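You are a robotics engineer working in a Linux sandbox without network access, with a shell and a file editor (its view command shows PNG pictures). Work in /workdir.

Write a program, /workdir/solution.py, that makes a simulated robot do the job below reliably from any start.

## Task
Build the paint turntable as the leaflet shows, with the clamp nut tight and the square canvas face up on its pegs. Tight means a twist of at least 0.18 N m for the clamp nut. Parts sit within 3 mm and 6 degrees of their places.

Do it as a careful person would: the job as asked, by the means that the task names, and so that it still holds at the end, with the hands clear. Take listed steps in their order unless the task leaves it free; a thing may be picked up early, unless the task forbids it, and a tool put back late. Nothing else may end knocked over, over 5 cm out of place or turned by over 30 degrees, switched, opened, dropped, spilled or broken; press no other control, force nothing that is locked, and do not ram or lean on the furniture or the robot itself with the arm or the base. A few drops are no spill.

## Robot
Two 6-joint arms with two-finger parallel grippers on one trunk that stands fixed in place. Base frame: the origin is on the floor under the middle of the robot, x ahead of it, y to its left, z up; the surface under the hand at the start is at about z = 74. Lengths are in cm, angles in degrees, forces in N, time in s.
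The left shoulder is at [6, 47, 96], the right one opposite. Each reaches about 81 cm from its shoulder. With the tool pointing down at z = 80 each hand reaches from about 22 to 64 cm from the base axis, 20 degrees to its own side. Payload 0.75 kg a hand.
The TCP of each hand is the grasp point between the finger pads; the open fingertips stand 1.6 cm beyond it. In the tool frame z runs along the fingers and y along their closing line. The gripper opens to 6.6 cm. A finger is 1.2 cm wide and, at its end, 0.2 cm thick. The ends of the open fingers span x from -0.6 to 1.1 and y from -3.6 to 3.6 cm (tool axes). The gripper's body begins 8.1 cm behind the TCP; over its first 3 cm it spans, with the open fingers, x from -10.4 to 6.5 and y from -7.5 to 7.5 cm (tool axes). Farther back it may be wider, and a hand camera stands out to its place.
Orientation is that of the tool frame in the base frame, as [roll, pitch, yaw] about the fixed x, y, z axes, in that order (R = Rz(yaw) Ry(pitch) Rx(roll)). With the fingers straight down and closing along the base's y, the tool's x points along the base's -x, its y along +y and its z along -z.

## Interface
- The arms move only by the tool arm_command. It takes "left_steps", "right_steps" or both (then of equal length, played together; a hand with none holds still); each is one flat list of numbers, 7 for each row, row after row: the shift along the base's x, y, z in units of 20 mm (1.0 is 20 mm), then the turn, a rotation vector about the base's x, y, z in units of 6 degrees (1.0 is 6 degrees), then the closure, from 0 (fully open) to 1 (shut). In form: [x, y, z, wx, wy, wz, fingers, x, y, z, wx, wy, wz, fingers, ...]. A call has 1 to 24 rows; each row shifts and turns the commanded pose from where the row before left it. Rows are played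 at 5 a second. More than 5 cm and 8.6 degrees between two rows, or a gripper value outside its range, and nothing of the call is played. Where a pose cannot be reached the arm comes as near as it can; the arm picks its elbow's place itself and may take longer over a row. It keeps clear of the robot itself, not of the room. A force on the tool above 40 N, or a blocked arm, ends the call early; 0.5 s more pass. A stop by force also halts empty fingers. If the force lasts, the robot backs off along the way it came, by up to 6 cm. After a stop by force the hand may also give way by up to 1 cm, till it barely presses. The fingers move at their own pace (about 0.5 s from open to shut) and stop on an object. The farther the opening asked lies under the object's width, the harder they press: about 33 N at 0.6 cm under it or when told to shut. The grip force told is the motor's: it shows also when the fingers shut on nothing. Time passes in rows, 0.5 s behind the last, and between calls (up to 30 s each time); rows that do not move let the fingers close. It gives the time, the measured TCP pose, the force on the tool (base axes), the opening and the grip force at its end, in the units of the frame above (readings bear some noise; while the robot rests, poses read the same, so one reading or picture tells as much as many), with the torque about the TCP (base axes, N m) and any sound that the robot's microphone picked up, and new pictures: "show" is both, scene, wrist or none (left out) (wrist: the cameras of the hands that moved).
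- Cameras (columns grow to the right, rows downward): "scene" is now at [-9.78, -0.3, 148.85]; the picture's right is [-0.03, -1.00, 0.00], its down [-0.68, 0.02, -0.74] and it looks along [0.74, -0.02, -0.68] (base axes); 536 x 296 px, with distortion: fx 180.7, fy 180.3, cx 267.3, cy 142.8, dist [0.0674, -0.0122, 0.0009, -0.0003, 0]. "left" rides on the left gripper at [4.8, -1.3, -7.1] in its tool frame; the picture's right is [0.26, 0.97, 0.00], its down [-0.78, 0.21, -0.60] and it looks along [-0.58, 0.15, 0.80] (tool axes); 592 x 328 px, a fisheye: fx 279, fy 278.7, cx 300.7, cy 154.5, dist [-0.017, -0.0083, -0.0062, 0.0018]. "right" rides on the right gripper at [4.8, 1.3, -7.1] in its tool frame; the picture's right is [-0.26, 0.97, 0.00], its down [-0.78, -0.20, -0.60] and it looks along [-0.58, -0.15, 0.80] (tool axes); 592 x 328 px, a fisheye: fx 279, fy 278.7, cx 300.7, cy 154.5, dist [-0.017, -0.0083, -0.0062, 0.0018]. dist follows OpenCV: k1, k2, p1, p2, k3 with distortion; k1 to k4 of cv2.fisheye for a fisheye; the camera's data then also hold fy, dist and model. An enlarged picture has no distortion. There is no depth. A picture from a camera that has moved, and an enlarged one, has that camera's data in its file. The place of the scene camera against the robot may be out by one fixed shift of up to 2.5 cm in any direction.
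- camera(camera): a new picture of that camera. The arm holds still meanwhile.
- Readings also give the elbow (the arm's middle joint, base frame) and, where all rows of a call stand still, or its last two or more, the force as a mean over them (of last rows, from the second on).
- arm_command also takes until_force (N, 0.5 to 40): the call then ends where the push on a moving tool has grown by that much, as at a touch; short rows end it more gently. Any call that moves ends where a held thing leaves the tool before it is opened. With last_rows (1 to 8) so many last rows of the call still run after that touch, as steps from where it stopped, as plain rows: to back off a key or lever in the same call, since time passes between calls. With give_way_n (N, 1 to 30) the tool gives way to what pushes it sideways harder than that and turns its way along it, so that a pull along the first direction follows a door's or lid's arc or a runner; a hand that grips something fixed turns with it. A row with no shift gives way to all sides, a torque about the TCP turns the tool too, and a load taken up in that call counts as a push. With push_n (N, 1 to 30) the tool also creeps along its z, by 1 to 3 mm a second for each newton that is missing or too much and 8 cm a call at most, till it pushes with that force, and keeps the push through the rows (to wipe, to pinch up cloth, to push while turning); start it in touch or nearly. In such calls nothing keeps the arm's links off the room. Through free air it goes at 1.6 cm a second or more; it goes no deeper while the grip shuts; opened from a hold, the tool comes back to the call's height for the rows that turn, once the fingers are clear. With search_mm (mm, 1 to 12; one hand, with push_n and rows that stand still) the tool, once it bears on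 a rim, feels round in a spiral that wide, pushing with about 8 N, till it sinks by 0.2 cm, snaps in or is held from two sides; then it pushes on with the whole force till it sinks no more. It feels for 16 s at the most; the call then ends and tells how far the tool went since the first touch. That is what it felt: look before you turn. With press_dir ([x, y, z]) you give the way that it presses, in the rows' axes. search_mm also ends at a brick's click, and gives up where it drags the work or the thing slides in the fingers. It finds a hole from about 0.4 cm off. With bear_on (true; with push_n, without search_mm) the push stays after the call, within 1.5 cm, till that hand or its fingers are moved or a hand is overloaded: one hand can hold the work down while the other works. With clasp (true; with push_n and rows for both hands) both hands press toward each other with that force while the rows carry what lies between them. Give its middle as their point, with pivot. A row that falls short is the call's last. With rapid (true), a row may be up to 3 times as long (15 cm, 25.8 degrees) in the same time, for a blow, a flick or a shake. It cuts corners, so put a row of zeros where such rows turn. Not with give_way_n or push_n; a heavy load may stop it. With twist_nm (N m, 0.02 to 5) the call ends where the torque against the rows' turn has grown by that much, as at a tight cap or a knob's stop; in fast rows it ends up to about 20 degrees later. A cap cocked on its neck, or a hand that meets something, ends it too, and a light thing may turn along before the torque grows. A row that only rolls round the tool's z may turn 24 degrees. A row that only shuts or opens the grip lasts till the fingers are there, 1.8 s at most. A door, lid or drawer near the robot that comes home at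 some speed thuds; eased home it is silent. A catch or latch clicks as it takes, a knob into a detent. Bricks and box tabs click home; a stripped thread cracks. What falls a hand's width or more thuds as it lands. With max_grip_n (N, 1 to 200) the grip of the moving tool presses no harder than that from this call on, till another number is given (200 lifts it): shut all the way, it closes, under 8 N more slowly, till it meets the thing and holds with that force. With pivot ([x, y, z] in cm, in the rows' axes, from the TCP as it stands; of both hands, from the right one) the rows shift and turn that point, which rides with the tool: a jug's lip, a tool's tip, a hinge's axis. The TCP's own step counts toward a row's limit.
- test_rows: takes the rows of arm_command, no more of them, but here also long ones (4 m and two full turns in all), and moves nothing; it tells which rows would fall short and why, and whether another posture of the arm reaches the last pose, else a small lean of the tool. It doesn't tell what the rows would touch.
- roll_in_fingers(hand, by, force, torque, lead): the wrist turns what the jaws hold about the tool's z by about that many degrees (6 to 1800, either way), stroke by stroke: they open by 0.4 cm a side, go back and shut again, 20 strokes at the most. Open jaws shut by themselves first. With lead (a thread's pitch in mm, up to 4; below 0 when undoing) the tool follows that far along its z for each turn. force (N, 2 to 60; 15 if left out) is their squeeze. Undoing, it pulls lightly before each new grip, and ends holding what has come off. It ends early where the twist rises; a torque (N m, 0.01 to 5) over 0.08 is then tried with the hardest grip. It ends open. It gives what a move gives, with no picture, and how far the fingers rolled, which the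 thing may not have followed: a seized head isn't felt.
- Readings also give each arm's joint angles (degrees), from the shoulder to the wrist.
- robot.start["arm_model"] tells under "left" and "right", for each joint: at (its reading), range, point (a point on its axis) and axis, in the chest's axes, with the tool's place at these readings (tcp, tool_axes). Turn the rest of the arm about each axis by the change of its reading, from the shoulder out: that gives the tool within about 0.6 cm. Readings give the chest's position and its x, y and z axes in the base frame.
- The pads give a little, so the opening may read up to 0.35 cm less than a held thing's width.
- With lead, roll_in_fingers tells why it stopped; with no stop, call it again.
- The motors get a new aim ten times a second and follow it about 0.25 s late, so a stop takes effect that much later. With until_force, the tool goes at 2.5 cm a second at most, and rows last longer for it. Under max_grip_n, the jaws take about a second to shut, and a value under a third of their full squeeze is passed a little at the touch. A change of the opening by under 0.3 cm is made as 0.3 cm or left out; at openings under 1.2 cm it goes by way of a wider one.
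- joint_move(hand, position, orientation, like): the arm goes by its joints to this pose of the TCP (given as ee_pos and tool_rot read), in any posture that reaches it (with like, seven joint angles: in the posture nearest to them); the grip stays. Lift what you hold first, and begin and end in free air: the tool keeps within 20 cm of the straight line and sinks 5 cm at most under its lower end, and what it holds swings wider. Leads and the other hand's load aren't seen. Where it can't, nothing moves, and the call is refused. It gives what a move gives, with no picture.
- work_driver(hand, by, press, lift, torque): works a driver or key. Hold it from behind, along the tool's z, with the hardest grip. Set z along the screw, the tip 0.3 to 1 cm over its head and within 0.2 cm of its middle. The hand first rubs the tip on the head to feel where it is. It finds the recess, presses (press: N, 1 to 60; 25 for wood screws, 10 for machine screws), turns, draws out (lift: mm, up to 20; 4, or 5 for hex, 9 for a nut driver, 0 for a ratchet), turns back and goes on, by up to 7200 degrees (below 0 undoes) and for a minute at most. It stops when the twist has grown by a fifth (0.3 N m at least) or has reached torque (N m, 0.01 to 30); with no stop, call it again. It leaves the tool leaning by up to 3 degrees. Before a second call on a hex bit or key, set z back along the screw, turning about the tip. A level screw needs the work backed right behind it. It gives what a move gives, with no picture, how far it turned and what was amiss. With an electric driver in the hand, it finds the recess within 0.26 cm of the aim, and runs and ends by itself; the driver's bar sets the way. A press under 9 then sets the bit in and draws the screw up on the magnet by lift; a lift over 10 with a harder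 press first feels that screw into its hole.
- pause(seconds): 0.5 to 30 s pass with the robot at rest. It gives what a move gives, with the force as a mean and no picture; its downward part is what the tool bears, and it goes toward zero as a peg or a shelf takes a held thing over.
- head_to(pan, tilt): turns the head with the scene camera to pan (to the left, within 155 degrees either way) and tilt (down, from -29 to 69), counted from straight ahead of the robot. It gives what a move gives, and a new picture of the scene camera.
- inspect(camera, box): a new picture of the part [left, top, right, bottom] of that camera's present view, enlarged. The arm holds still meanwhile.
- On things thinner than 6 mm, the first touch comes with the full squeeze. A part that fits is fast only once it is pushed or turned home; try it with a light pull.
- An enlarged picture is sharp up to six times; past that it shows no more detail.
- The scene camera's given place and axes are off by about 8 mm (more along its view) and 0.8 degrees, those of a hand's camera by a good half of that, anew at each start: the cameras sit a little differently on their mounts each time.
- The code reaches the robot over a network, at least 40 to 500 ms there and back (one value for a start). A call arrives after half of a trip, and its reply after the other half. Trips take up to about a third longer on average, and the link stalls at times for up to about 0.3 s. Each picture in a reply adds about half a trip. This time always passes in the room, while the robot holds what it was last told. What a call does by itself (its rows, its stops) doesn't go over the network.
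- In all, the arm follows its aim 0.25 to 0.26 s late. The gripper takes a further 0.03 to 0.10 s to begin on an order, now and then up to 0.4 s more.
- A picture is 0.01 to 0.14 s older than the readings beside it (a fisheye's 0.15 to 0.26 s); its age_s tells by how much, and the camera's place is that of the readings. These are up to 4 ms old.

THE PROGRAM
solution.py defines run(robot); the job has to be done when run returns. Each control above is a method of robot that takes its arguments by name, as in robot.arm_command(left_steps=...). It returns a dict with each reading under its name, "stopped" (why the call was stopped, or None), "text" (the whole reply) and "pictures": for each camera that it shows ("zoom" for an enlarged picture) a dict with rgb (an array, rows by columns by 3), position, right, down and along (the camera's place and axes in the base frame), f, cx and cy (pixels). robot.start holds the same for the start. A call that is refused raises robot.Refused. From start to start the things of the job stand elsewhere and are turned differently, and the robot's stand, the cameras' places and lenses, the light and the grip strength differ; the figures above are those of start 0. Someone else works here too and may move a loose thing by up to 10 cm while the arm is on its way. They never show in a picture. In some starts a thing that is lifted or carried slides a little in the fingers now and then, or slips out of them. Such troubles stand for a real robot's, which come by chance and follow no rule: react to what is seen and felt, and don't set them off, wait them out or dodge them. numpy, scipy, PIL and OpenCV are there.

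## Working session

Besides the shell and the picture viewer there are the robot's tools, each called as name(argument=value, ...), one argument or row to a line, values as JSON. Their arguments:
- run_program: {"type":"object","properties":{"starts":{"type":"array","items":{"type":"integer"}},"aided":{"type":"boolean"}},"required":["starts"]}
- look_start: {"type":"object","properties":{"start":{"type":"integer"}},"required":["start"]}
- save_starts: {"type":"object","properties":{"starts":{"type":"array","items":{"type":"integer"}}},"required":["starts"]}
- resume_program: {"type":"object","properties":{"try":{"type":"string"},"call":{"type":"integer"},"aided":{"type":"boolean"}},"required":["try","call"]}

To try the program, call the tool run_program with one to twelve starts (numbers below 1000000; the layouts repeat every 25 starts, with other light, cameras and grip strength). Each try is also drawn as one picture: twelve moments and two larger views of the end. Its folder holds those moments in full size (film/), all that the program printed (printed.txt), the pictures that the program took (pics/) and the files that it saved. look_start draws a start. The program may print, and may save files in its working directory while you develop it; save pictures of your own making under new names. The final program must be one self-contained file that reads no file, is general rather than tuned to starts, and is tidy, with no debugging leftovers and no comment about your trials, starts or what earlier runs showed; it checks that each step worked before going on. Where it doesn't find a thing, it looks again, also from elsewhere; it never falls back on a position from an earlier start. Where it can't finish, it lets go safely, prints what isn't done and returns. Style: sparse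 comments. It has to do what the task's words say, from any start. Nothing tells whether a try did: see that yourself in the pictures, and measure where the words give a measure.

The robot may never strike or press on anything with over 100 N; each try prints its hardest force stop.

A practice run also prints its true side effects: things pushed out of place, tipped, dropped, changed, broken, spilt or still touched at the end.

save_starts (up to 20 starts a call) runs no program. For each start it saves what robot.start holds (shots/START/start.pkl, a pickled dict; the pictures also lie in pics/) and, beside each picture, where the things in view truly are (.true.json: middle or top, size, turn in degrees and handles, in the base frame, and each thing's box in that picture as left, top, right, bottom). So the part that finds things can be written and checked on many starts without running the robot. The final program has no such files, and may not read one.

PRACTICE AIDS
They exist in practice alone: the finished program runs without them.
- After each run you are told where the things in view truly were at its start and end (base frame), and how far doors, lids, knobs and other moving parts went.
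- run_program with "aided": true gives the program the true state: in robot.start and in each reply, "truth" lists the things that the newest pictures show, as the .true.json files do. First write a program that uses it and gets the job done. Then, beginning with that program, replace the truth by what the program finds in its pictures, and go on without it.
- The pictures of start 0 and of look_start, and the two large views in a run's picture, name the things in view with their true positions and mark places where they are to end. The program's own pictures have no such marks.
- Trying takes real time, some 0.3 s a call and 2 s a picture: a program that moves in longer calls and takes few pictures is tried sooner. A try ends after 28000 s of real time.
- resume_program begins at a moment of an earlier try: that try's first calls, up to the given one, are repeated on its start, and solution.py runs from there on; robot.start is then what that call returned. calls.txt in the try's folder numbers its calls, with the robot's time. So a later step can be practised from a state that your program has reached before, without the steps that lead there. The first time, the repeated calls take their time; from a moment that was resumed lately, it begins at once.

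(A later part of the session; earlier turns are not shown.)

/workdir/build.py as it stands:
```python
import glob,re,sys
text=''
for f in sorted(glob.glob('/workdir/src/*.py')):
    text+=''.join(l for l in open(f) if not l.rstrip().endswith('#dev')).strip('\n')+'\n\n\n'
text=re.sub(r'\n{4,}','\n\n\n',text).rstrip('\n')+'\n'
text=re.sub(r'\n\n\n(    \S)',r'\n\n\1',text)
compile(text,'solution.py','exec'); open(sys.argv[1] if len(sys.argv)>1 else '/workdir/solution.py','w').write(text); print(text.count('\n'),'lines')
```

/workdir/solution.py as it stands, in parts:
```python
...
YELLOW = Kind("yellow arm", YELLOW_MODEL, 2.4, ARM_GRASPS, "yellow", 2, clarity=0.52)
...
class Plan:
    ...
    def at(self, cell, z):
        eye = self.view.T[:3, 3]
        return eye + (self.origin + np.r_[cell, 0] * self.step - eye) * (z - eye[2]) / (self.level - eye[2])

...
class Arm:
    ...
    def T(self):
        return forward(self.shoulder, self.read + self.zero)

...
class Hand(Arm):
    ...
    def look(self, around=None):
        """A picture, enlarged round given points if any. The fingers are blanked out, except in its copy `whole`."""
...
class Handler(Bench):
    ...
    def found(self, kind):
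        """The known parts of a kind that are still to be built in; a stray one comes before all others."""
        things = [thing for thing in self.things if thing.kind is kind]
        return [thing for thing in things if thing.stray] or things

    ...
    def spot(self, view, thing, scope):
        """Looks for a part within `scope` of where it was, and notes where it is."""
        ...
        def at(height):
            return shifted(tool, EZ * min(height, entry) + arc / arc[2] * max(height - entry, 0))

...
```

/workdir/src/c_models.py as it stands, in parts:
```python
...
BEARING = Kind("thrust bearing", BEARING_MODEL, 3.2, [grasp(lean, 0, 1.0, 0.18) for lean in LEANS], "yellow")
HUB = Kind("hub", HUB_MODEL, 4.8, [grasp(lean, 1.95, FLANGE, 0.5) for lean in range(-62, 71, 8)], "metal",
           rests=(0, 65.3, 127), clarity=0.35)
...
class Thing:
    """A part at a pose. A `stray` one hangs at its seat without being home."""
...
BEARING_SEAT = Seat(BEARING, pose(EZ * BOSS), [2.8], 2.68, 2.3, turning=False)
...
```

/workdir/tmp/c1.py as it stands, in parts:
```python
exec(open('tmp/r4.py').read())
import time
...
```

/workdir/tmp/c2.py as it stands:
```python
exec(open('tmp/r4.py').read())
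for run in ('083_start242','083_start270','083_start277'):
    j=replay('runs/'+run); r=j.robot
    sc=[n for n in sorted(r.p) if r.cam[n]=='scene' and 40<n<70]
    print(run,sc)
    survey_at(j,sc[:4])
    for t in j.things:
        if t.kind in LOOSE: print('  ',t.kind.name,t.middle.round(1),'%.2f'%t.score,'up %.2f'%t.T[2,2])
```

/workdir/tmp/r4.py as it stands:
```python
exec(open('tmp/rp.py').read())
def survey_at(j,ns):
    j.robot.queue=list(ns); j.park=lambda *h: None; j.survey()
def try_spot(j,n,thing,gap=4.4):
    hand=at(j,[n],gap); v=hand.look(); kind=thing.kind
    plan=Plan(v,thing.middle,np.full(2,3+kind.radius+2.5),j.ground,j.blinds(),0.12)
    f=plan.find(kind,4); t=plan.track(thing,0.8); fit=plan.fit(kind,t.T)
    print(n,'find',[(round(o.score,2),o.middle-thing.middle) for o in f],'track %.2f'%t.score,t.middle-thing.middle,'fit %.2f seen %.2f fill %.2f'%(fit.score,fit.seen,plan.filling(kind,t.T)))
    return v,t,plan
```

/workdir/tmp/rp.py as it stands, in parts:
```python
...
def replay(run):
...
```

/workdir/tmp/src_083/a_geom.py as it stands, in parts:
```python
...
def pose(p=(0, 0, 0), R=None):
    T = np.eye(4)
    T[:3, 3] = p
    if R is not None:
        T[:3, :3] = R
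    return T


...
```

```bash
cd /workdir; sed -i 's/sc\[:4\]/sc[1:5]/' tmp/c2.py; cat >> tmp/c2.py <<'EOF'
j=replay('runs/083_start242'); j.on_base=[Thing(BEARING,BEARING_SEAT.T)]; j.on_rotor=[Thing(HUB,pose())]
r=j.robot; print([(n,r.cam[n]) for n in sorted(r.p) if 205<n<250])
EOF
timeout 500 python - < tmp/c2.py 2>&1 | tail -60; grep -n "def spot" -A32 src/h_handle.py src/g_bench.py
```

```text
083_start242 [50, 51, 52, 53, 54]
   thrust bearing [56.2 29.3 75.3] 0.81 up 1.00
   yellow arm [50.1 21.3 75.5] 0.77 up 1.00
   washer [59.2 15.7 75.1] 0.73 up 1.00
   peg [49.2  9.1 77. ] 0.71 up 1.00
   hub [44.1 22.4 77.5] 0.70 up 1.00
   clamp nut [43.5 29.2 75.6] 0.67 up 1.00
   peg [28.3 16.4 76.2] 0.66 up 1.00
   blue arm [64.2  9.2 75.1] 0.63 up 0.88
   peg [51.  34.4 77. ] 0.60 up 1.00
   peg [33.1 44.4 75.1] 0.52 up 0.01
083_start270 [50, 51, 52, 53, 54]
   clamp nut [42.8 38.4 75.5] 0.84 up 1.00
   yellow arm [55.6 36.1 75.4] 0.83 up 1.00
   washer [55.2 17.6 75.2] 0.82 up 1.00
   thrust bearing [50.2 15.9 75.4] 0.79 up 1.00
   peg [33.7  7.1 76.1] 0.67 up 1.00
   peg [67.1 24.1 77. ] 0.66 up 1.00
   peg [63.1 13.1 77. ] 0.64 up 1.00
   hub [45.4 23.5 77.5] 0.53 up 1.00
   peg [36.6 23.4 76.3] 0.51 up 0.01
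   blue arm [62.5 25.6 75.6] 0.43 up 1.00
083_start277 [50, 51, 52, 53, 54]
   yellow arm [60.5 30.2 75.4] 0.85 up 1.00
   peg [38.7  1.4 76.1] 0.69 up 1.00
   peg [44.1 14.7 77. ] 0.68 up 1.00
   peg [46.1 41.1 76.1] 0.67 up 1.00
   thrust bearing [45.7 27.8 75.3] 0.65 up 1.00
   washer [38.7 38.8 75. ] 0.61 up 0.90
   peg [49.8 36.7 77. ] 0.61 up 1.00
   hub [52.3 27.8 77.6] 0.58 up 1.00
   clamp nut [38.9 26.8 75.4] 0.56 up 0.85
   blue arm [69.3 24.3 75.4] 0.54 up 1.00
[(206, 'left'), (207, 'left'), (208, 'left'), (213, 'left'), (215, 'left'), (217, 'left'), (222, 'left'), (224, 'left'), (230, 'left'), (236, 'scene'), (238, 'right'), (239, 'right'), (241, 'scene'), (242, 'scene'), (243, 'scene'), (244, 'scene'), (246, 'left')]
src/h_handle.py:131:    def spot(self, view, thing, scope):
src/h_handle.py-132-        """Looks for a part within `scope` of where it was, and notes where it is."""
src/h_handle.py-133-        kind = thing.kind
src/h_handle.py-134-        self.last_view = view  #dev
src/h_handle.py-135-        if thing.stray:
src/h_handle.py-136-            if kind in THREADED:
src/h_handle.py-137-                fit = self.fit_on_rotor([view], kind, [thing.T], lattice(0.1, 0.5, 0.5, 0.25))
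src/h_handle.py-138-                thing.T = fit.T if fit.score > 0.35 else thing.T
src/h_handle.py-139-            return True
src/h_handle.py-140-        if kind not in LOOSE:
src/h_handle.py-141-            return self.spot_racked(view, thing, scope)
src/h_handle.py-142-        halves = np.full(2, scope + kind.radius + 2.5)
src/h_handle.py-143-        plan = Plan(view, thing.middle, halves, self.ground, self.blinds(), 0.08 if scope < 4 and not kind.long else 0.12)
src/h_handle.py-144-        rest = [known for known in self.things if known is not thing]
src/h_handle.py-145-        found = [other for other in plan.find(kind, 4 if scope < 4 else 9) + [plan.track(thing, 0.8)]
src/h_handle.py-146-                 if np.linalg.norm(other.middle - thing.middle) < max(scope, 4.5 * kind.long) and other.score > 0.25
src/h_handle.py-147-                 and not mistaken(other, rest, view) and all(np.linalg.norm(other.middle - known.middle) > 1.5 for known in rest)]
src/h_handle.py-148-        if found:
src/h_handle.py-149-            best = max(found, key=lambda other: other.score - 0.03 * np.linalg.norm(other.middle - thing.middle))
src/h_handle.py-150-            thing.T, thing.score = kind.nearest(best.T, thing.T), best.score
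src/h_handle.py-151-        return bool(found)
src/h_handle.py-152-
src/h_handle.py:153:    def spot_racked(self, view, thing, scope):
src/h_handle.py-154-        screen = Group([(other.kind.solid, other.T) for other in self.things if other is not thing and other.kind not in LOOSE])
src/h_handle.py-155-        shifts = lattice(0.2, scope, 0.5, 0.3) @ self.ground.board[:3, :3].T
src/h_handle.py-156-        starts = [thing.T] + search(view, thing.kind.solid, [thing.T], shifts, 2, 3, screen)
src/h_handle.py-157-        foot = pose([*thing.middle[:2], BOARD], self.ground.board[:3, :3])
src/h_handle.py-158-        sigma = play(foot, thing.T, [1, 0.25, 0.2, 0.04, 0.01, 0.015])
src/h_handle.py-159-        fit = max((Fit([view], thing.kind.solid, T, sigma, (6, 3), thing.T, screen) for T in starts), key=lambda f: f.score)
src/h_handle.py-160-        if fit.score > 0.35:
src/h_handle.py-161-            thing.T, thing.score = fit.T, fit.score
src/h_handle.py-162-        return fit.score > 0.35
src/h_handle.py-163-
src/h_handle.py-164-    def ways(self, hand, kind, T, opening, grasps=None, without=None, by=0.0, steady=False):
src/h_handle.py-165-        """For each grasp the cost and the tool pose of the best way to apply it to a part at T, the turntable turned `by`.
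src/h_handle.py-166-
src/h_handle.py-167-        A `steady` hand would rather stay turned as it is.
src/h_handle.py-168-        """
src/h_handle.py-169-        grasps = grasps or kind.grasps
src/h_handle.py-170-        tools = [T @ S @ G for G in grasps for S in kind.turns]
src/h_handle.py-171-        cost = np.array([1.5 * (1 + tool[2, 2]) if tool[2, 2] < 0.1 else np.inf for tool in tools])
src/h_handle.py-172-        for i in np.flatnonzero(np.isfinite(cost)):
src/h_handle.py-173-            q = hand.joints(tools[i])
src/h_handle.py-174-            cost[i] += 3 * hand.strain(q) + 0.1 * abs(q[5]) if hand.strain(q) <= self.most_strain else np.inf
src/h_handle.py-175-            cost[i] += steady * np.linalg.norm(offset(tools[i], hand.T)[3:])
src/h_handle.py-176-            cost[i] += sum(2 for B in self.blunders if np.linalg.norm(offset(tools[i], B) / np.repeat([3, 25 * DEG], 3)) < 1)
src/h_handle.py-177-        shape, standing = hand.shape(min(span(kind, grasps[0]) + opening, OPENING)), self.standing()
src/h_handle.py-178-        floors = [body for body in standing if body[0] in (TABLE_MODEL, BOARD_MODEL, PLATE_MODEL)]
src/h_handle.py-179-        built = [body for body in standing if body[0] not in (TABLE_MODEL, BOARD_MODEL, PLATE_MODEL)]
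src/h_handle.py-180-        built += self.rotor_bodies(by)
src/h_handle.py-181-        for up, back in ((0, 0), (0, 2.5), (4.5, 0), (0, 2.8 if kind is CANVAS else 6), (2.2, 0)):
src/h_handle.py-182-            rows = cost.reshape(-1, len(kind.turns))
src/h_handle.py-183-            rows[rows > rows.min(1, keepdims=True) + (2.5 if up or back else 1e3)] = np.inf
src/h_handle.py-184-            some = np.flatnonzero(np.isfinite(cost))
src/h_handle.py-185-            if not len(some):
```

```bash
cd /workdir; cat > tmp/c3.py <<'EOF'
exec(open('tmp/r4.py').read())
j=replay('runs/083_start242'); j.on_base=[Thing(BEARING,BEARING_SEAT.T)]; j.on_rotor=[Thing(HUB,pose())]
survey_at(j,[241,242,243,244]); y=j.found(YELLOW)[0]; print(y.middle,y.score)
for n in (230,246):
    hand=at(j,[n],4.4); v=hand.look(); t=Thing(YELLOW,y.T.copy()); t.score=y.score
    j.things=[o for o in j.things if o.kind is not YELLOW]+[t]
    print(n,j.spot(v,t,3),t.middle,t.score)
EOF
timeout 200 python - < tmp/c3.py 2>&1 | tail; python build.py; cp solution.py tmp/sol_084.py; rm -rf tmp/src_084; cp -r src tmp/src_084; grep -n "#dev\|/workdir" solution.py | head
```

```text
[50.62 24.81 75.46] 0.8236202279143872
230 True [50.54 25.52 75.55] 0.6485660806741098
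246 True [50.53 25.59 75.46] 0.6150743085419139
2661 lines
```

run_program(
  starts=[284,291,298,305,312,319],
)

```text
start 284: the program ran to its end; ended at 2098 s after 1044 calls; force stops 0; side effects: none; picture: runs/085_start284/film.png
truly, at the start (base frame, cm): thrust bearing middle [55.1, 40.4, 75.2], turned -101.0 degrees; turntable hub middle [45.3, 24.5, 77.5], turned -90.0 degrees; turntable arm middle [54.8, 26.0, 75.5], turned -90.0 degrees; turntable arm middle [62.4, 36.4, 75.5], turned 85.0 degrees; thick washer middle [41.0, 30.5, 75.1], turned 93.0 degrees; canvas peg middle [49.5, 33.3, 77.0], turned -161.0 degrees; canvas peg middle [35.8, 24.4, 77.0], turned -76.0 degrees; canvas peg middle [43.0, 18.9, 77.0], turned -32.0 degrees; canvas peg middle [50.1, 15.9, 77.0], turned -19.0 degrees; square canvas middle [50.8, -41.6, 82.5], turned -90.0 degrees; splash wall middle [50.8, -21.9, 80.4], turned 0.0 degrees; splash wall middle [50.8, -26.4, 80.4], turned 0.0 degrees; splash wall middle [50.8, -30.9, 80.4], turned 0.0 degrees; splash wall middle [50.8, -35.4, 80.4], turned 0.0 degrees; clamp nut middle [67.1, 21.0, 75.5], turned -178.0 degrees; turntable base middle [50.8, -4.0, 77.2], turned -90.0 degrees
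truly, at the end (base frame, cm): turntable hub middle [50.8, -4.0, 80.3], turned -138.0 degrees; turntable arm middle [50.8, -4.0, 80.8], turned -134.0 degrees; turntable arm middle [50.8, -4.0, 80.8], turned 136.0 degrees; thick washer middle [50.8, -4.0, 81.6], turned -148.0 degrees; canvas peg middle [55.5, -8.4, 82.4], turned 32.0 degrees; canvas peg middle [46.3, -8.6, 82.4], turned -72.0 degrees; canvas peg middle [55.3, 0.6, 82.4], turned 179.0 degrees; canvas peg middle [46.3, 0.4, 82.4], turned -29.0 degrees; square canvas middle [50.9, -4.1, 84.4], turned -179.0 degrees; splash wall middle [38.1, -4.1, 81.6], turned 90.0 degrees; splash wall middle [50.9, 8.9, 81.6], turned 0.0 degrees; splash wall middle [50.9, -16.7, 81.6], turned 0.0 degrees; splash wall middle [63.7, -4.0, 81.6], turned 90.0 degrees; clamp nut middle [50.8, -4.0, 82.5], turned 155.0 degrees
The turntable is built.

start 291: the program ran to its end; ended at 1752 s after 866 calls; force stops 0; side effects: none; picture: runs/085_start291/film.png
truly, at the start (base frame, cm): thrust bearing middle [43.8, 14.1, 75.4], turned 118.0 degrees; turntable hub middle [42.5, 21.7, 77.5], turned 162.0 degrees; turntable arm middle [49.8, 26.0, 75.5], turned -90.0 degrees; turntable arm middle [60.0, 22.1, 75.5], turned -71.0 degrees; thick washer middle [45.0, 35.2, 75.1], turned -60.0 degrees; canvas peg middle [50.3, 48.9, 75.1], turned 151.0 degrees; canvas peg middle [29.2, 38.0, 77.0], turned 8.0 degrees; canvas peg middle [30.9, 17.1, 77.0], turned 0.0 degrees; canvas peg middle [39.2, 30.7, 77.0], turned -26.0 degrees; square canvas middle [45.8, -41.6, 82.5], turned -90.0 degrees; splash wall middle [45.8, -21.9, 80.4], turned 0.0 degrees; splash wall middle [45.8, -26.4,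 80.4], turned 0.0 degrees; splash wall middle [45.8, -30.9, 80.4], turned 0.0 degrees; splash wall middle [45.8, -35.4, 80.4], turned 0.0 degrees; clamp nut middle [53.9, 39.3, 75.5], turned -112.0 degrees; turntable base middle [45.8, -4.0, 77.2], turned -90.0 degrees
truly, at the end (base frame, cm): thrust bearing middle [45.8, -4.1, 77.2], turned 59.0 degrees; turntable hub middle [45.8, -4.0, 80.3], turned 131.0 degrees; turntable arm middle [45.8, -4.0, 80.8], turned -136.0 degrees; turntable arm middle [45.8, -4.0, 80.8], turned 135.0 degrees; thick washer middle [45.7, -4.0, 81.6], turned -177.0 degrees; canvas peg middle [41.2, 0.5, 82.4], turned 149.0 degrees; canvas peg middle [50.3, 0.4, 82.4], turned -66.0 degrees; canvas peg middle [50.3, -8.5, 82.4], turned -154.0 degrees; canvas peg middle [41.2, -8.5, 82.4], turned 30.0 degrees; square canvas middle [45.8, -4.1, 84.4], turned 180.0 degrees; splash wall middle [45.9, 8.9, 81.6], turned 0.0 degrees; splash wall middle [58.7, -4.0, 81.6], turned 90.0 degrees; splash wall middle [33.1, -4.1, 81.6], turned 90.0 degrees; splash wall middle [45.7, -16.7, 81.6], turned 0.0 degrees; clamp nut middle [45.8, -4.0, 82.5], turned -52.0 degrees
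Setback: the right arm was stopped: stopped in row 5 (right hand): the held thing left the tool; the commanded pose is now the measured one
Setback: the right arm was stopped: stopped in row 4 (right hand): the held thing left the tool; the commanded pose is now the measured one
The turntable is built.

start 298: the program ran to its end; ended at 1512 s after 867 calls; force stops 0; side effects: none; picture: runs/085_start298/film.png
truly, at the start (base frame, cm): thrust bearing middle [39.3, 14.7, 75.4], turned 5.0 degrees; turntable hub middle [46.9, 25.6, 77.5], turned -149.0 degrees; turntable arm middle [54.7, 29.1, 75.5], turned 97.0 degrees; turntable arm middle [68.1, 32.8, 75.4], turned 34.0 degrees; thick washer middle [67.2, 22.7, 75.1], turned -96.0 degrees; canvas peg middle [47.8, 16.8, 77.0], turned 22.0 degrees; canvas peg middle [43.8, 28.2, 76.1], turned 160.0 degrees; canvas peg middle [32.9, 27.0, 76.1], turned -166.0 degrees; canvas peg middle [32.8, 13.5, 76.1], turned -125.0 degrees; square canvas middle [50.8, -41.6, 82.5], turned -90.0 degrees; splash wall middle [50.8, -21.9, 80.4], turned 0.0 degrees; splash wall middle [50.8, -26.4, 80.4], turned 0.0 degrees; splash wall middle [50.8, -30.9, 80.4], turned 0.0 degrees; splash wall middle [50.8, -35.4, 80.4], turned 0.0 degrees; clamp nut middle [63.5, 14.9, 75.5], turned -91.0 degrees; turntable base middle [50.8, -4.0, 77.2], turned -90.0 degrees
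truly, at the end (base frame, cm): thrust bearing middle [50.8, -4.1, 77.2], turned 46.0 degrees; turntable hub middle [50.8, -4.0, 80.3], turned 133.0 degrees; turntable arm middle [50.8, -4.0, 80.8], turned 47.0 degrees; turntable arm middle [50.8, -4.0, 80.8], turned 137.0 degrees; thick washer middle [50.8, -4.0, 81.6], turned 61.0 degrees; canvas peg middle [55.5, -8.3, 82.4], turned -148.0 degrees; canvas peg middle [55.1, 0.7, 82.4], turned 22.0 degrees; canvas peg middle [46.1, 0.4, 82.4], turned -75.0 degrees; canvas peg middle [46.5, -8.7, 82.4], turned 57.0 degrees; square canvas middle [50.7, -4.1, 84.4], turned -177.0 degrees; splash wall middle [50.7, 8.9, 81.6], turned 0.0 degrees; splash wall middle [38.1, -4.0, 81.6], turned 90.0 degrees; splash wall middle [50.7, -16.9, 81.6], turned 0.0 degrees; splash wall middle [63.7, -4.0, 81.6], turned 90.0 degrees; clamp nut middle [50.8, -4.0, 82.5], turned 64.0 degrees
Setback: the left arm was stopped: stopped in row 6 (left hand): the held thing left the tool; the commanded pose is now the measured one
The turntable is built.

start 305: the program ran to its end; ended at 1868 s after 981 calls; force stops 0; side effects: none; picture: runs/085_start305/film.png
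truly, at the start (base frame, cm): thrust bearing middle [50.8, 33.1, 75.4], turned 131.0 degrees; turntable hub middle [58.6, 34.9, 77.5], turned 32.0 degrees; turntable arm middle [59.8, 21.0, 75.5], turned -90.0 degrees; turntable arm middle [69.1, 26.0, 75.5], turned 97.0 degrees; thick washer middle [53.2, 27.0, 75.1], turned -167.0 degrees; canvas peg middle [47.2, 23.1, 77.0], turned 114.0 degrees; canvas peg middle [43.1, 35.7, 76.2], turned 29.0 degrees; canvas peg middle [38.1, 7.9, 76.1], turned 26.0 degrees; canvas peg middle [52.3, 20.3, 77.0], turned 11.0 degrees; square canvas middle [55.8, -46.6, 82.5], turned -90.0 degrees; splash wall middle [55.8, -26.9, 80.4], turned 0.0 degrees; splash wall middle [55.8, -31.4, 80.4], turned 0.0 degrees; splash wall middle [55.8, -35.9, 80.4], turned 0.0 degrees; splash wall middle [55.8, -40.4, 80.4], turned 0.0 degrees; clamp nut middle [39.5, 25.1, 75.5], turned 146.0 degrees; turntable base middle [55.8, -9.0, 77.2], turned -90.0 degrees
truly, at the end (base frame, cm): thrust bearing middle [55.8, -9.0, 77.2], turned 126.0 degrees; turntable hub middle [55.8, -9.0, 80.3], turned -49.0 degrees; turntable arm middle [55.8, -9.0, 80.8], turned -135.0 degrees; turntable arm middle [55.8, -9.0, 80.8], turned 135.0 degrees; thick washer middle [55.8, -9.0, 81.6], turned 115.0 degrees; canvas peg middle [60.3, -13.5, 82.4], turned -27.0 degrees; canvas peg middle [51.3, -4.5, 82.4], turned 73.0 degrees; canvas peg middle [60.3, -4.6, 82.4], turned -90.0 degrees; canvas peg middle [51.2, -13.6, 82.4], turned 26.0 degrees; square canvas middle [55.8, -9.0, 84.4], turned -180.0 degrees; splash wall middle [55.9, 3.9, 81.6], turned 0.0 degrees; splash wall middle [43.0, -9.0, 81.6], turned 90.0 degrees; splash wall middle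 [55.9, -21.8, 81.6], turned 0.0 degrees; splash wall middle [68.7, -9.0, 81.6], turned 90.0 degrees; clamp nut middle [55.8, -9.0, 82.5], turned 67.0 degrees
Setback: the left arm cannot reach that far
Setback: the left arm cannot reach that far
The turntable is built.

start 312: the program ran to its end; ended at 1930 s after 921 calls; force stops 0; side effects: none; picture: runs/085_start312/film.png
truly, at the start (base frame, cm): thrust bearing middle [36.6, 21.8, 75.4], turned 165.0 degrees; turntable hub middle [49.0, 24.9, 77.5], turned -62.0 degrees; turntable arm middle [54.8, 26.0, 75.5], turned -90.0 degrees; turntable arm middle [61.1, 27.4, 75.5], turned 76.0 degrees; thick washer middle [34.1, 13.8, 75.1], turned 101.0 degrees; canvas peg middle [42.1, 39.3, 76.0], turned -52.0 degrees; canvas peg middle [68.5, 24.8, 76.2], turned -95.0 degrees; canvas peg middle [53.5, 37.8, 77.0], turned -91.0 degrees; canvas peg middle [35.7, 28.2, 76.0], turned 119.0 degrees; square canvas middle [50.8, -41.6, 82.5], turned -90.0 degrees; splash wall middle [50.8, -21.9, 80.4], turned 0.0 degrees; splash wall middle [50.8, -26.4, 80.4], turned 0.0 degrees; splash wall middle [50.8, -30.9, 80.4], turned 0.0 degrees; splash wall middle [50.8, -35.4, 80.4], turned 0.0 degrees; clamp nut middle [48.4, 38.7, 75.5], turned 75.0 degrees; turntable base middle [50.8, -4.0, 77.2], turned -90.0 degrees
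truly, at the end (base frame, cm): thrust bearing middle [50.8, -4.0, 77.2], turned -151.0 degrees; turntable hub middle [50.8, -4.0, 80.3], turned -137.0 degrees; turntable arm middle [50.8, -4.0, 80.8], turned -133.0 degrees; turntable arm middle [50.8, -4.0, 80.8], turned 137.0 degrees; thick washer middle [50.7, -4.0, 81.6], turned -86.0 degrees; canvas peg middle [46.5, -8.7, 82.4], turned 65.0 degrees; canvas peg middle [55.1, 0.7, 82.4], turned 176.0 degrees; canvas peg middle [55.4, -8.3, 82.4], turned 89.0 degrees; canvas peg middle [46.0, 0.3, 82.5], turned 68.0 degrees; square canvas middle [50.6, -4.0, 84.4], turned -178.0 degrees; splash wall middle [50.8, 8.9, 81.6], turned 0.0 degrees; splash wall middle [38.1, -3.9, 81.6], turned 90.0 degrees; splash wall middle [50.9, -16.7, 81.6], turned 0.0 degrees; splash wall middle [63.7, -4.1, 81.6], turned 90.0 degrees; clamp nut middle [50.8, -4.0, 82.5], turned -174.0 degrees
The turntable is built.

start 319: the program ran to its end; ended at 1633 s after 822 calls; force stops 0; side effects: none; picture: runs/085_start319/film.png
truly, at the start (base frame, cm): thrust bearing middle [33.9, 21.0, 75.4], turned 176.0 degrees; turntable hub middle [67.6, 19.3, 77.5], turned 107.0 degrees; turntable arm middle [57.4, 41.1, 75.3], turned -25.0 degrees; turntable arm middle [61.8, 26.0, 75.5], turned -90.0 degrees; thick washer middle [42.9, 28.2, 75.1], turned 118.0 degrees; canvas peg middle [30.6, 29.8, 75.2], turned -172.0 degrees; canvas peg middle [56.6, 20.3, 77.0], turned -30.0 degrees; canvas peg middle [36.3, 13.8, 77.0], turned 168.0 degrees; canvas peg middle [47.8, 16.8, 77.0], turned 20.0 degrees; square canvas middle [50.8, -41.5, 82.5], turned -90.0 degrees; splash wall middle [50.8,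 -21.8, 80.4], turned 0.0 degrees; splash wall middle [50.8, -26.3, 80.4], turned 0.0 degrees; splash wall middle [50.8, -30.8, 80.4], turned 0.0 degrees; splash wall middle [50.8, -35.3, 80.4], turned 0.0 degrees; clamp nut middle [42.7, 19.7, 75.5], turned 11.0 degrees; turntable base middle [50.8, -4.0, 77.2], turned -90.0 degrees
truly, at the end (base frame, cm): thrust bearing middle [50.8, -4.0, 77.2], turned 90.0 degrees; turntable hub middle [50.8, -4.0, 80.3], turned 131.0 degrees; turntable arm middle [50.8, -4.0, 80.8], turned 45.0 degrees; turntable arm middle [50.8, -4.0, 80.8], turned 135.0 degrees; thick washer middle [50.8, -4.0, 81.6], turned -163.0 degrees; canvas peg middle [46.2, 0.5, 82.4], turned 53.0 degrees; canvas peg middle [55.3, -8.5, 82.4], turned 122.0 degrees; canvas peg middle [55.3, 0.6, 82.4], turned -25.0 degrees; canvas peg middle [46.3, -8.5, 82.4], turned 97.0 degrees; square canvas middle [50.7, -4.0, 84.4], turned 180.0 degrees; splash wall middle [50.7, 8.9, 81.6], turned 0.0 degrees; splash wall middle [38.1, -3.9, 81.6], turned 90.0 degrees; splash wall middle [50.9, -16.7, 81.6], turned 0.0 degrees; splash wall middle [63.7, -4.0, 81.6], turned 90.0 degrees; clamp nut middle [50.8, -4.0, 82.5], turned -132.0 degrees
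The turntable is built.
```

```bash
cd /workdir; grep -n "left the tool" -B3 -A3 runs/085_start291/calls.txt | cut -c1-200 | head -40; grep -n "left the tool" runs/085_start298/calls.txt | cut -c1-200
```

```text
(no output)
```

View /workdir/runs/085_start291/film.png

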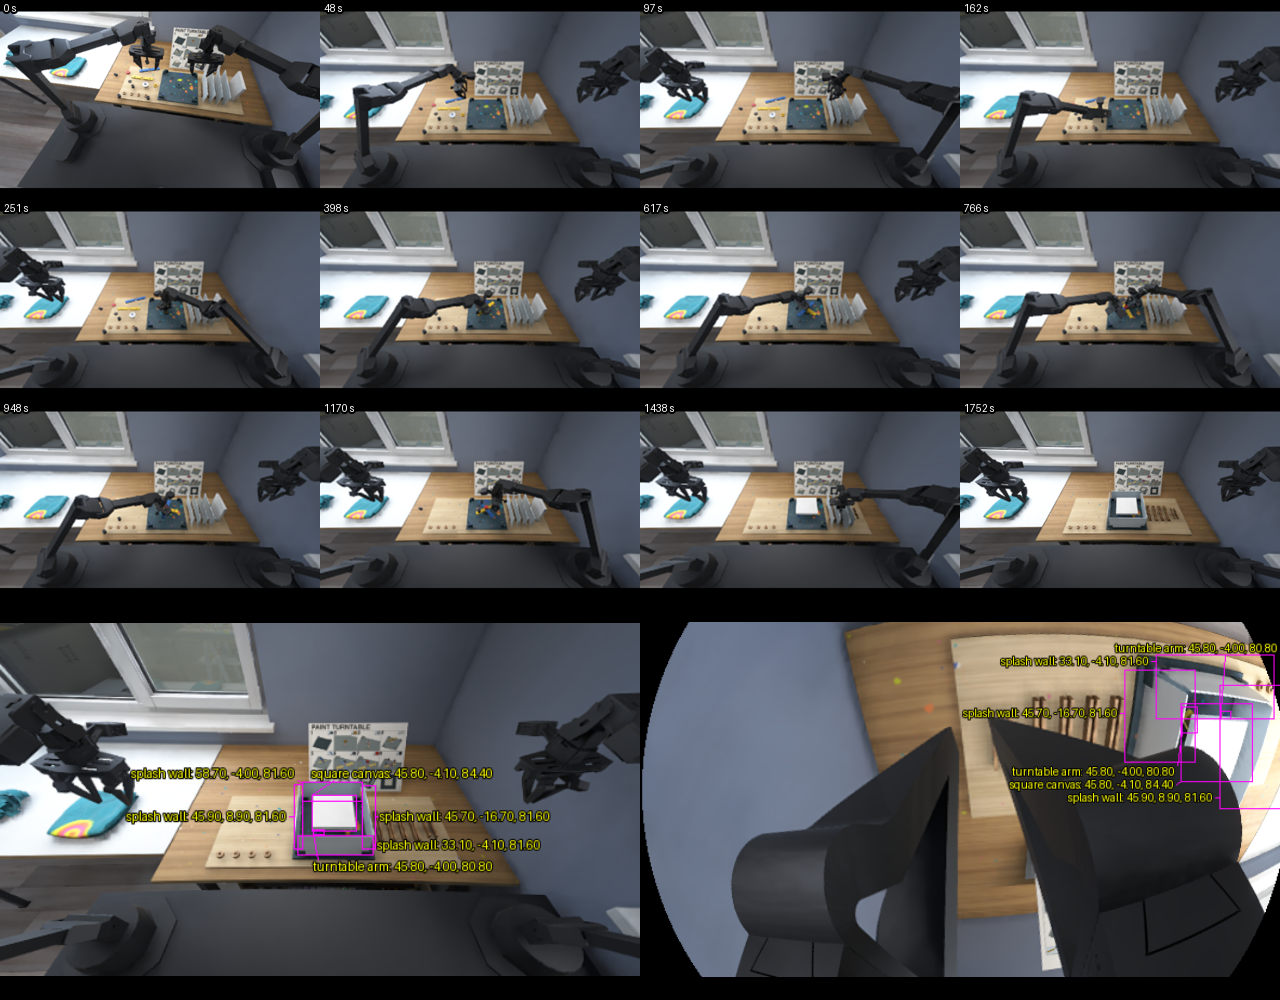

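run_program(
  starts=[326,333,340,347],
)

```text
start 326: the program ran to its end; ended at 2326 s after 1272 calls; force stops 0; side effects: none; picture: runs/086_start326/film.png
truly, at the start (base frame, cm): thrust bearing middle [62.1, 14.4, 75.4], turned 18.0 degrees; turntable hub middle [58.9, 21.7, 77.5], turned 7.0 degrees; turntable arm middle [49.8, 21.0, 75.5], turned -90.0 degrees; turntable arm middle [44.6, 34.4, 75.4], turned 94.0 degrees; thick washer middle [28.9, 30.3, 75.1], turned -35.0 degrees; canvas peg middle [45.5, 14.0, 77.0], turned 177.0 degrees; canvas peg middle [54.3, 34.5, 77.0], turned -84.0 degrees; canvas peg middle [28.2, 13.2, 76.1], turned 51.0 degrees; canvas peg middle [33.9, 9.9, 77.0], turned -141.0 degrees; square canvas middle [45.8, -46.6, 82.5], turned -90.0 degrees; splash wall middle [45.8, -26.9, 80.4], turned 0.0 degrees; splash wall middle [45.8, -31.4, 80.4], turned 0.0 degrees; splash wall middle [45.8, -35.9, 80.4], turned 0.0 degrees; splash wall middle [45.8, -40.4, 80.4], turned 0.0 degrees; clamp nut middle [28.4, 35.6, 75.3], turned -15.0 degrees; turntable base middle [45.8, -9.0, 77.2], turned -90.0 degrees
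truly, at the end (base frame, cm): turntable hub middle [45.8, -9.0, 80.3], turned -48.0 degrees; turntable arm middle [45.8, -9.0, 80.8], turned -133.0 degrees; turntable arm middle [45.8, -9.0, 80.8], turned 135.0 degrees; canvas peg middle [50.4, -13.5, 82.4], turned 31.0 degrees; canvas peg middle [50.2, -4.3, 82.4], turned -131.0 degrees; canvas peg middle [41.4, -13.6, 82.4], turned -147.0 degrees; canvas peg middle [41.3, -4.5, 82.4], turned 0.0 degrees; square canvas middle [45.9, -9.0, 84.4], turned -179.0 degrees; splash wall middle [33.1, -8.9, 81.6], turned 90.0 degrees; splash wall middle [45.7, 3.7, 81.6], turned 0.0 degrees; splash wall middle [45.9, -21.7, 81.6], turned 0.0 degrees; splash wall middle [58.7, -9.0, 81.6], turned 90.0 degrees; clamp nut middle [45.8, -9.0, 82.5], turned 1.0 degrees
Setback: the left arm was stopped: stopped in row 10 (left hand): the held thing left the tool; the commanded pose is now the measured one
Setback: the right arm cannot reach that far
Setback: the washer did not stay in its place
Setback: the fingers missed the washer
The turntable is built.

start 333: the program ran to its end; ended at 1401 s after 833 calls; force stops 0; side effects: none; picture: runs/086_start333/film.png
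truly, at the start (base frame, cm): thrust bearing middle [50.0, 15.3, 75.4], turned 106.0 degrees; turntable hub middle [62.2, 37.5, 77.5], turned 26.0 degrees; turntable arm middle [54.8, 26.0, 75.5], turned -90.0 degrees; turntable arm middle [60.5, 24.2, 75.5], turned 87.0 degrees; thick washer middle [43.9, 35.3, 75.1], turned 83.0 degrees; canvas peg middle [35.5, 38.6, 77.0], turned -172.0 degrees; canvas peg middle [32.9, 6.6, 76.1], turned 18.0 degrees; canvas peg middle [35.0, 25.9, 77.0], turned 33.0 degrees; canvas peg middle [35.6, 16.0, 77.0], turned 176.0 degrees; square canvas middle [50.8, -41.6, 82.5], turned -90.0 degrees; splash wall middle [50.8, -21.9, 80.4], turned 0.0 degrees; splash wall middle [50.8, -26.4, 80.4], turned 0.0 degrees; splash wall middle [50.8, -30.9, 80.4], turned 0.0 degrees; splash wall middle [50.8, -35.4, 80.4], turned 0.0 degrees; clamp nut middle [66.6, 30.1, 75.5], turned 33.0 degrees; turntable base middle [50.8, -4.0, 77.2], turned -90.0 degrees
truly, at the end (base frame, cm): thrust bearing middle [50.7, -4.1, 77.2], turned 153.0 degrees; turntable hub middle [50.8, -4.0, 80.3], turned -52.0 degrees; turntable arm middle [50.8, -4.0, 80.8], turned -138.0 degrees; turntable arm middle [50.8, -4.0, 80.8], turned -48.0 degrees; thick washer middle [50.7, -4.1, 81.6], turned -168.0 degrees; canvas peg middle [46.5, 0.8, 82.4], turned -103.0 degrees; canvas peg middle [55.0, -8.7, 82.4], turned 147.0 degrees; canvas peg middle [55.5, 0.3, 82.4], turned -105.0 degrees; square canvas middle [50.8, -4.1, 84.4], turned 177.0 degrees; splash wall middle [38.1, -4.1, 81.6], turned 90.0 degrees; splash wall middle [50.7, 8.9, 81.6], turned 0.0 degrees; splash wall middle [50.8, -16.7, 81.6], turned 0.0 degrees; splash wall middle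 [63.7, -4.0, 81.6], turned 90.0 degrees; clamp nut middle [50.8, -4.0, 82.5], turned -145.0 degrees
The turntable is built.

start 340: the program ran to its end; ended at 1581 s after 852 calls; force stops 0; side effects: none; picture: runs/086_start340/film.png
truly, at the start (base frame, cm): thrust bearing middle [49.7, 35.9, 75.1], turned 119.0 degrees; turntable hub middle [42.7, 11.0, 77.5], turned -156.0 degrees; turntable arm middle [63.1, 17.5, 75.4], turned -81.0 degrees; turntable arm middle [57.2, 23.4, 75.5], turned 92.0 degrees; thick washer middle [48.0, 17.2, 75.1], turned 176.0 degrees; canvas peg middle [29.8, 33.4, 77.0], turned -124.0 degrees; canvas peg middle [44.6, 34.0, 77.0], turned 70.0 degrees; canvas peg middle [30.4, 29.1, 77.0], turned -62.0 degrees; canvas peg middle [35.1, 34.1, 77.0], turned 95.0 degrees; square canvas middle [45.8, -46.6, 82.5], turned -90.0 degrees; splash wall middle [45.8, -26.9, 80.4], turned 0.0 degrees; splash wall middle [45.8, -31.4, 80.4], turned 0.0 degrees; splash wall middle [45.8, -35.9, 80.4], turned 0.0 degrees; splash wall middle [45.8, -40.4, 80.4], turned 0.0 degrees; clamp nut middle [28.3, 12.3, 75.4], turned -137.0 degrees; turntable base middle [45.8, -9.0, 77.2], turned -90.0 degrees
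truly, at the end (base frame, cm): thrust bearing middle [45.7, -9.1, 77.2], turned -15.0 degrees; turntable hub middle [45.7, -9.0, 80.3], turned 130.0 degrees; turntable arm middle [45.7, -9.0, 80.8], turned -135.0 degrees; turntable arm middle [45.7, -9.0, 80.8], turned -46.0 degrees; thick washer middle [45.7, -9.0, 81.6], turned -55.0 degrees; canvas peg middle [50.3, -4.5, 82.4], turned -108.0 degrees; canvas peg middle [50.2, -13.6, 82.4], turned 167.0 degrees; canvas peg middle [41.3, -4.4, 82.4], turned -106.0 degrees; canvas peg middle [41.2, -13.5, 82.4], turned -60.0 degrees; square canvas middle [45.7, -9.1, 84.4], turned 179.0 degrees; splash wall middle [33.0, -9.2, 81.6], turned 90.0 degrees; splash wall middle [45.7, 3.8, 81.6], turned 0.0 degrees; splash wall middle [45.8, -21.8, 81.6], turned 0.0 degrees; splash wall middle [58.4, -9.0, 81.6], turned 90.0 degrees; clamp nut middle [45.7, -9.0, 82.5], turned 158.0 degrees
Setback: can't multiply sequence by non-int of type 'numpy.bool'
The turntable is built.

start 347: the program ran to its end; ended at 1754 s after 1015 calls; force stops 1, the hardest at 45 N; side effects: none; picture: runs/086_start347/film.png
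truly, at the start (base frame, cm): thrust bearing middle [28.1, 23.6, 75.1], turned 6.0 degrees; turntable hub middle [49.1, 27.7, 77.5], turned 149.0 degrees; turntable arm middle [54.6, 11.7, 75.5], turned -4.0 degrees; turntable arm middle [63.4, 18.4, 75.4], turned -176.0 degrees; thick washer middle [41.8, 4.2, 75.1], turned 70.0 degrees; canvas peg middle [46.0, 16.3, 77.0], turned -88.0 degrees; canvas peg middle [36.5, 8.2, 77.0], turned 175.0 degrees; canvas peg middle [61.0, 6.6, 77.0], turned -134.0 degrees; canvas peg middle [43.3, 21.4, 77.0], turned 114.0 degrees; square canvas middle [45.8, -51.5, 82.5], turned -90.0 degrees; splash wall middle [45.8, -31.8, 80.4], turned 0.0 degrees; splash wall middle [45.8, -36.3, 80.4], turned 0.0 degrees; splash wall middle [45.8, -40.8, 80.4], turned 0.0 degrees; splash wall middle [45.8, -45.3, 80.4], turned 0.0 degrees; clamp nut middle [38.5, 20.6, 75.5], turned -87.0 degrees; turntable base middle [45.8, -14.0, 77.2], turned -90.0 degrees
truly, at the end (base frame, cm): thrust bearing middle [47.7, -16.1, 77.2], turned 146.0 degrees; turntable hub middle [47.7, -16.0, 80.3], turned 48.0 degrees; turntable arm middle [47.7, -16.0, 80.8], turned 51.0 degrees; turntable arm middle [47.7, -16.0, 80.8], turned -38.0 degrees; thick washer middle [47.7, -16.1, 81.6], turned -23.0 degrees; canvas peg middle [52.8, -20.0, 82.4], turned -21.0 degrees; canvas peg middle [42.7, -12.0, 82.4], turned -83.0 degrees; canvas peg middle [51.7, -11.0, 82.4], turned 128.0 degrees; square canvas middle [47.7, -16.0, 84.4], turned -173.0 degrees; splash wall middle [46.1, -31.9, 80.4], turned 0.0 degrees; splash wall middle [45.6, -36.5, 80.4], turned 0.0 degrees; splash wall middle [48.8, -28.9, 81.6], turned 4.0 degrees; splash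 wall middle [60.4, -14.9, 81.6], turned 94.0 degrees; clamp nut middle [47.7, -16.0, 82.5], turned -35.0 degrees
Setback: the clamp nut does not get tight
Setback: the wall does not go in
Setback: the right hand cannot get there
Setback: the right hand cannot get there
Setback: the right hand cannot get there
Setback: the right hand cannot get there
Setback: the right hand cannot get there
Setback: the right hand cannot get there
Setback: the right hand cannot get there
Setback: the right hand cannot get there
Setback: no clear way for the right hand
Setback: no clear way for the right hand
Setback: no clear way for the right hand
Setback: no clear way for the right hand
Setback: the right arm was stopped: stopped in row 9 (right hand): the force on the tool passed its limit at 45 N (the readings are from after the stop); the commanded pose is now the measured one
Not done: the left wall is not in; the near wall is not in; the canvas is not in the middle.
```

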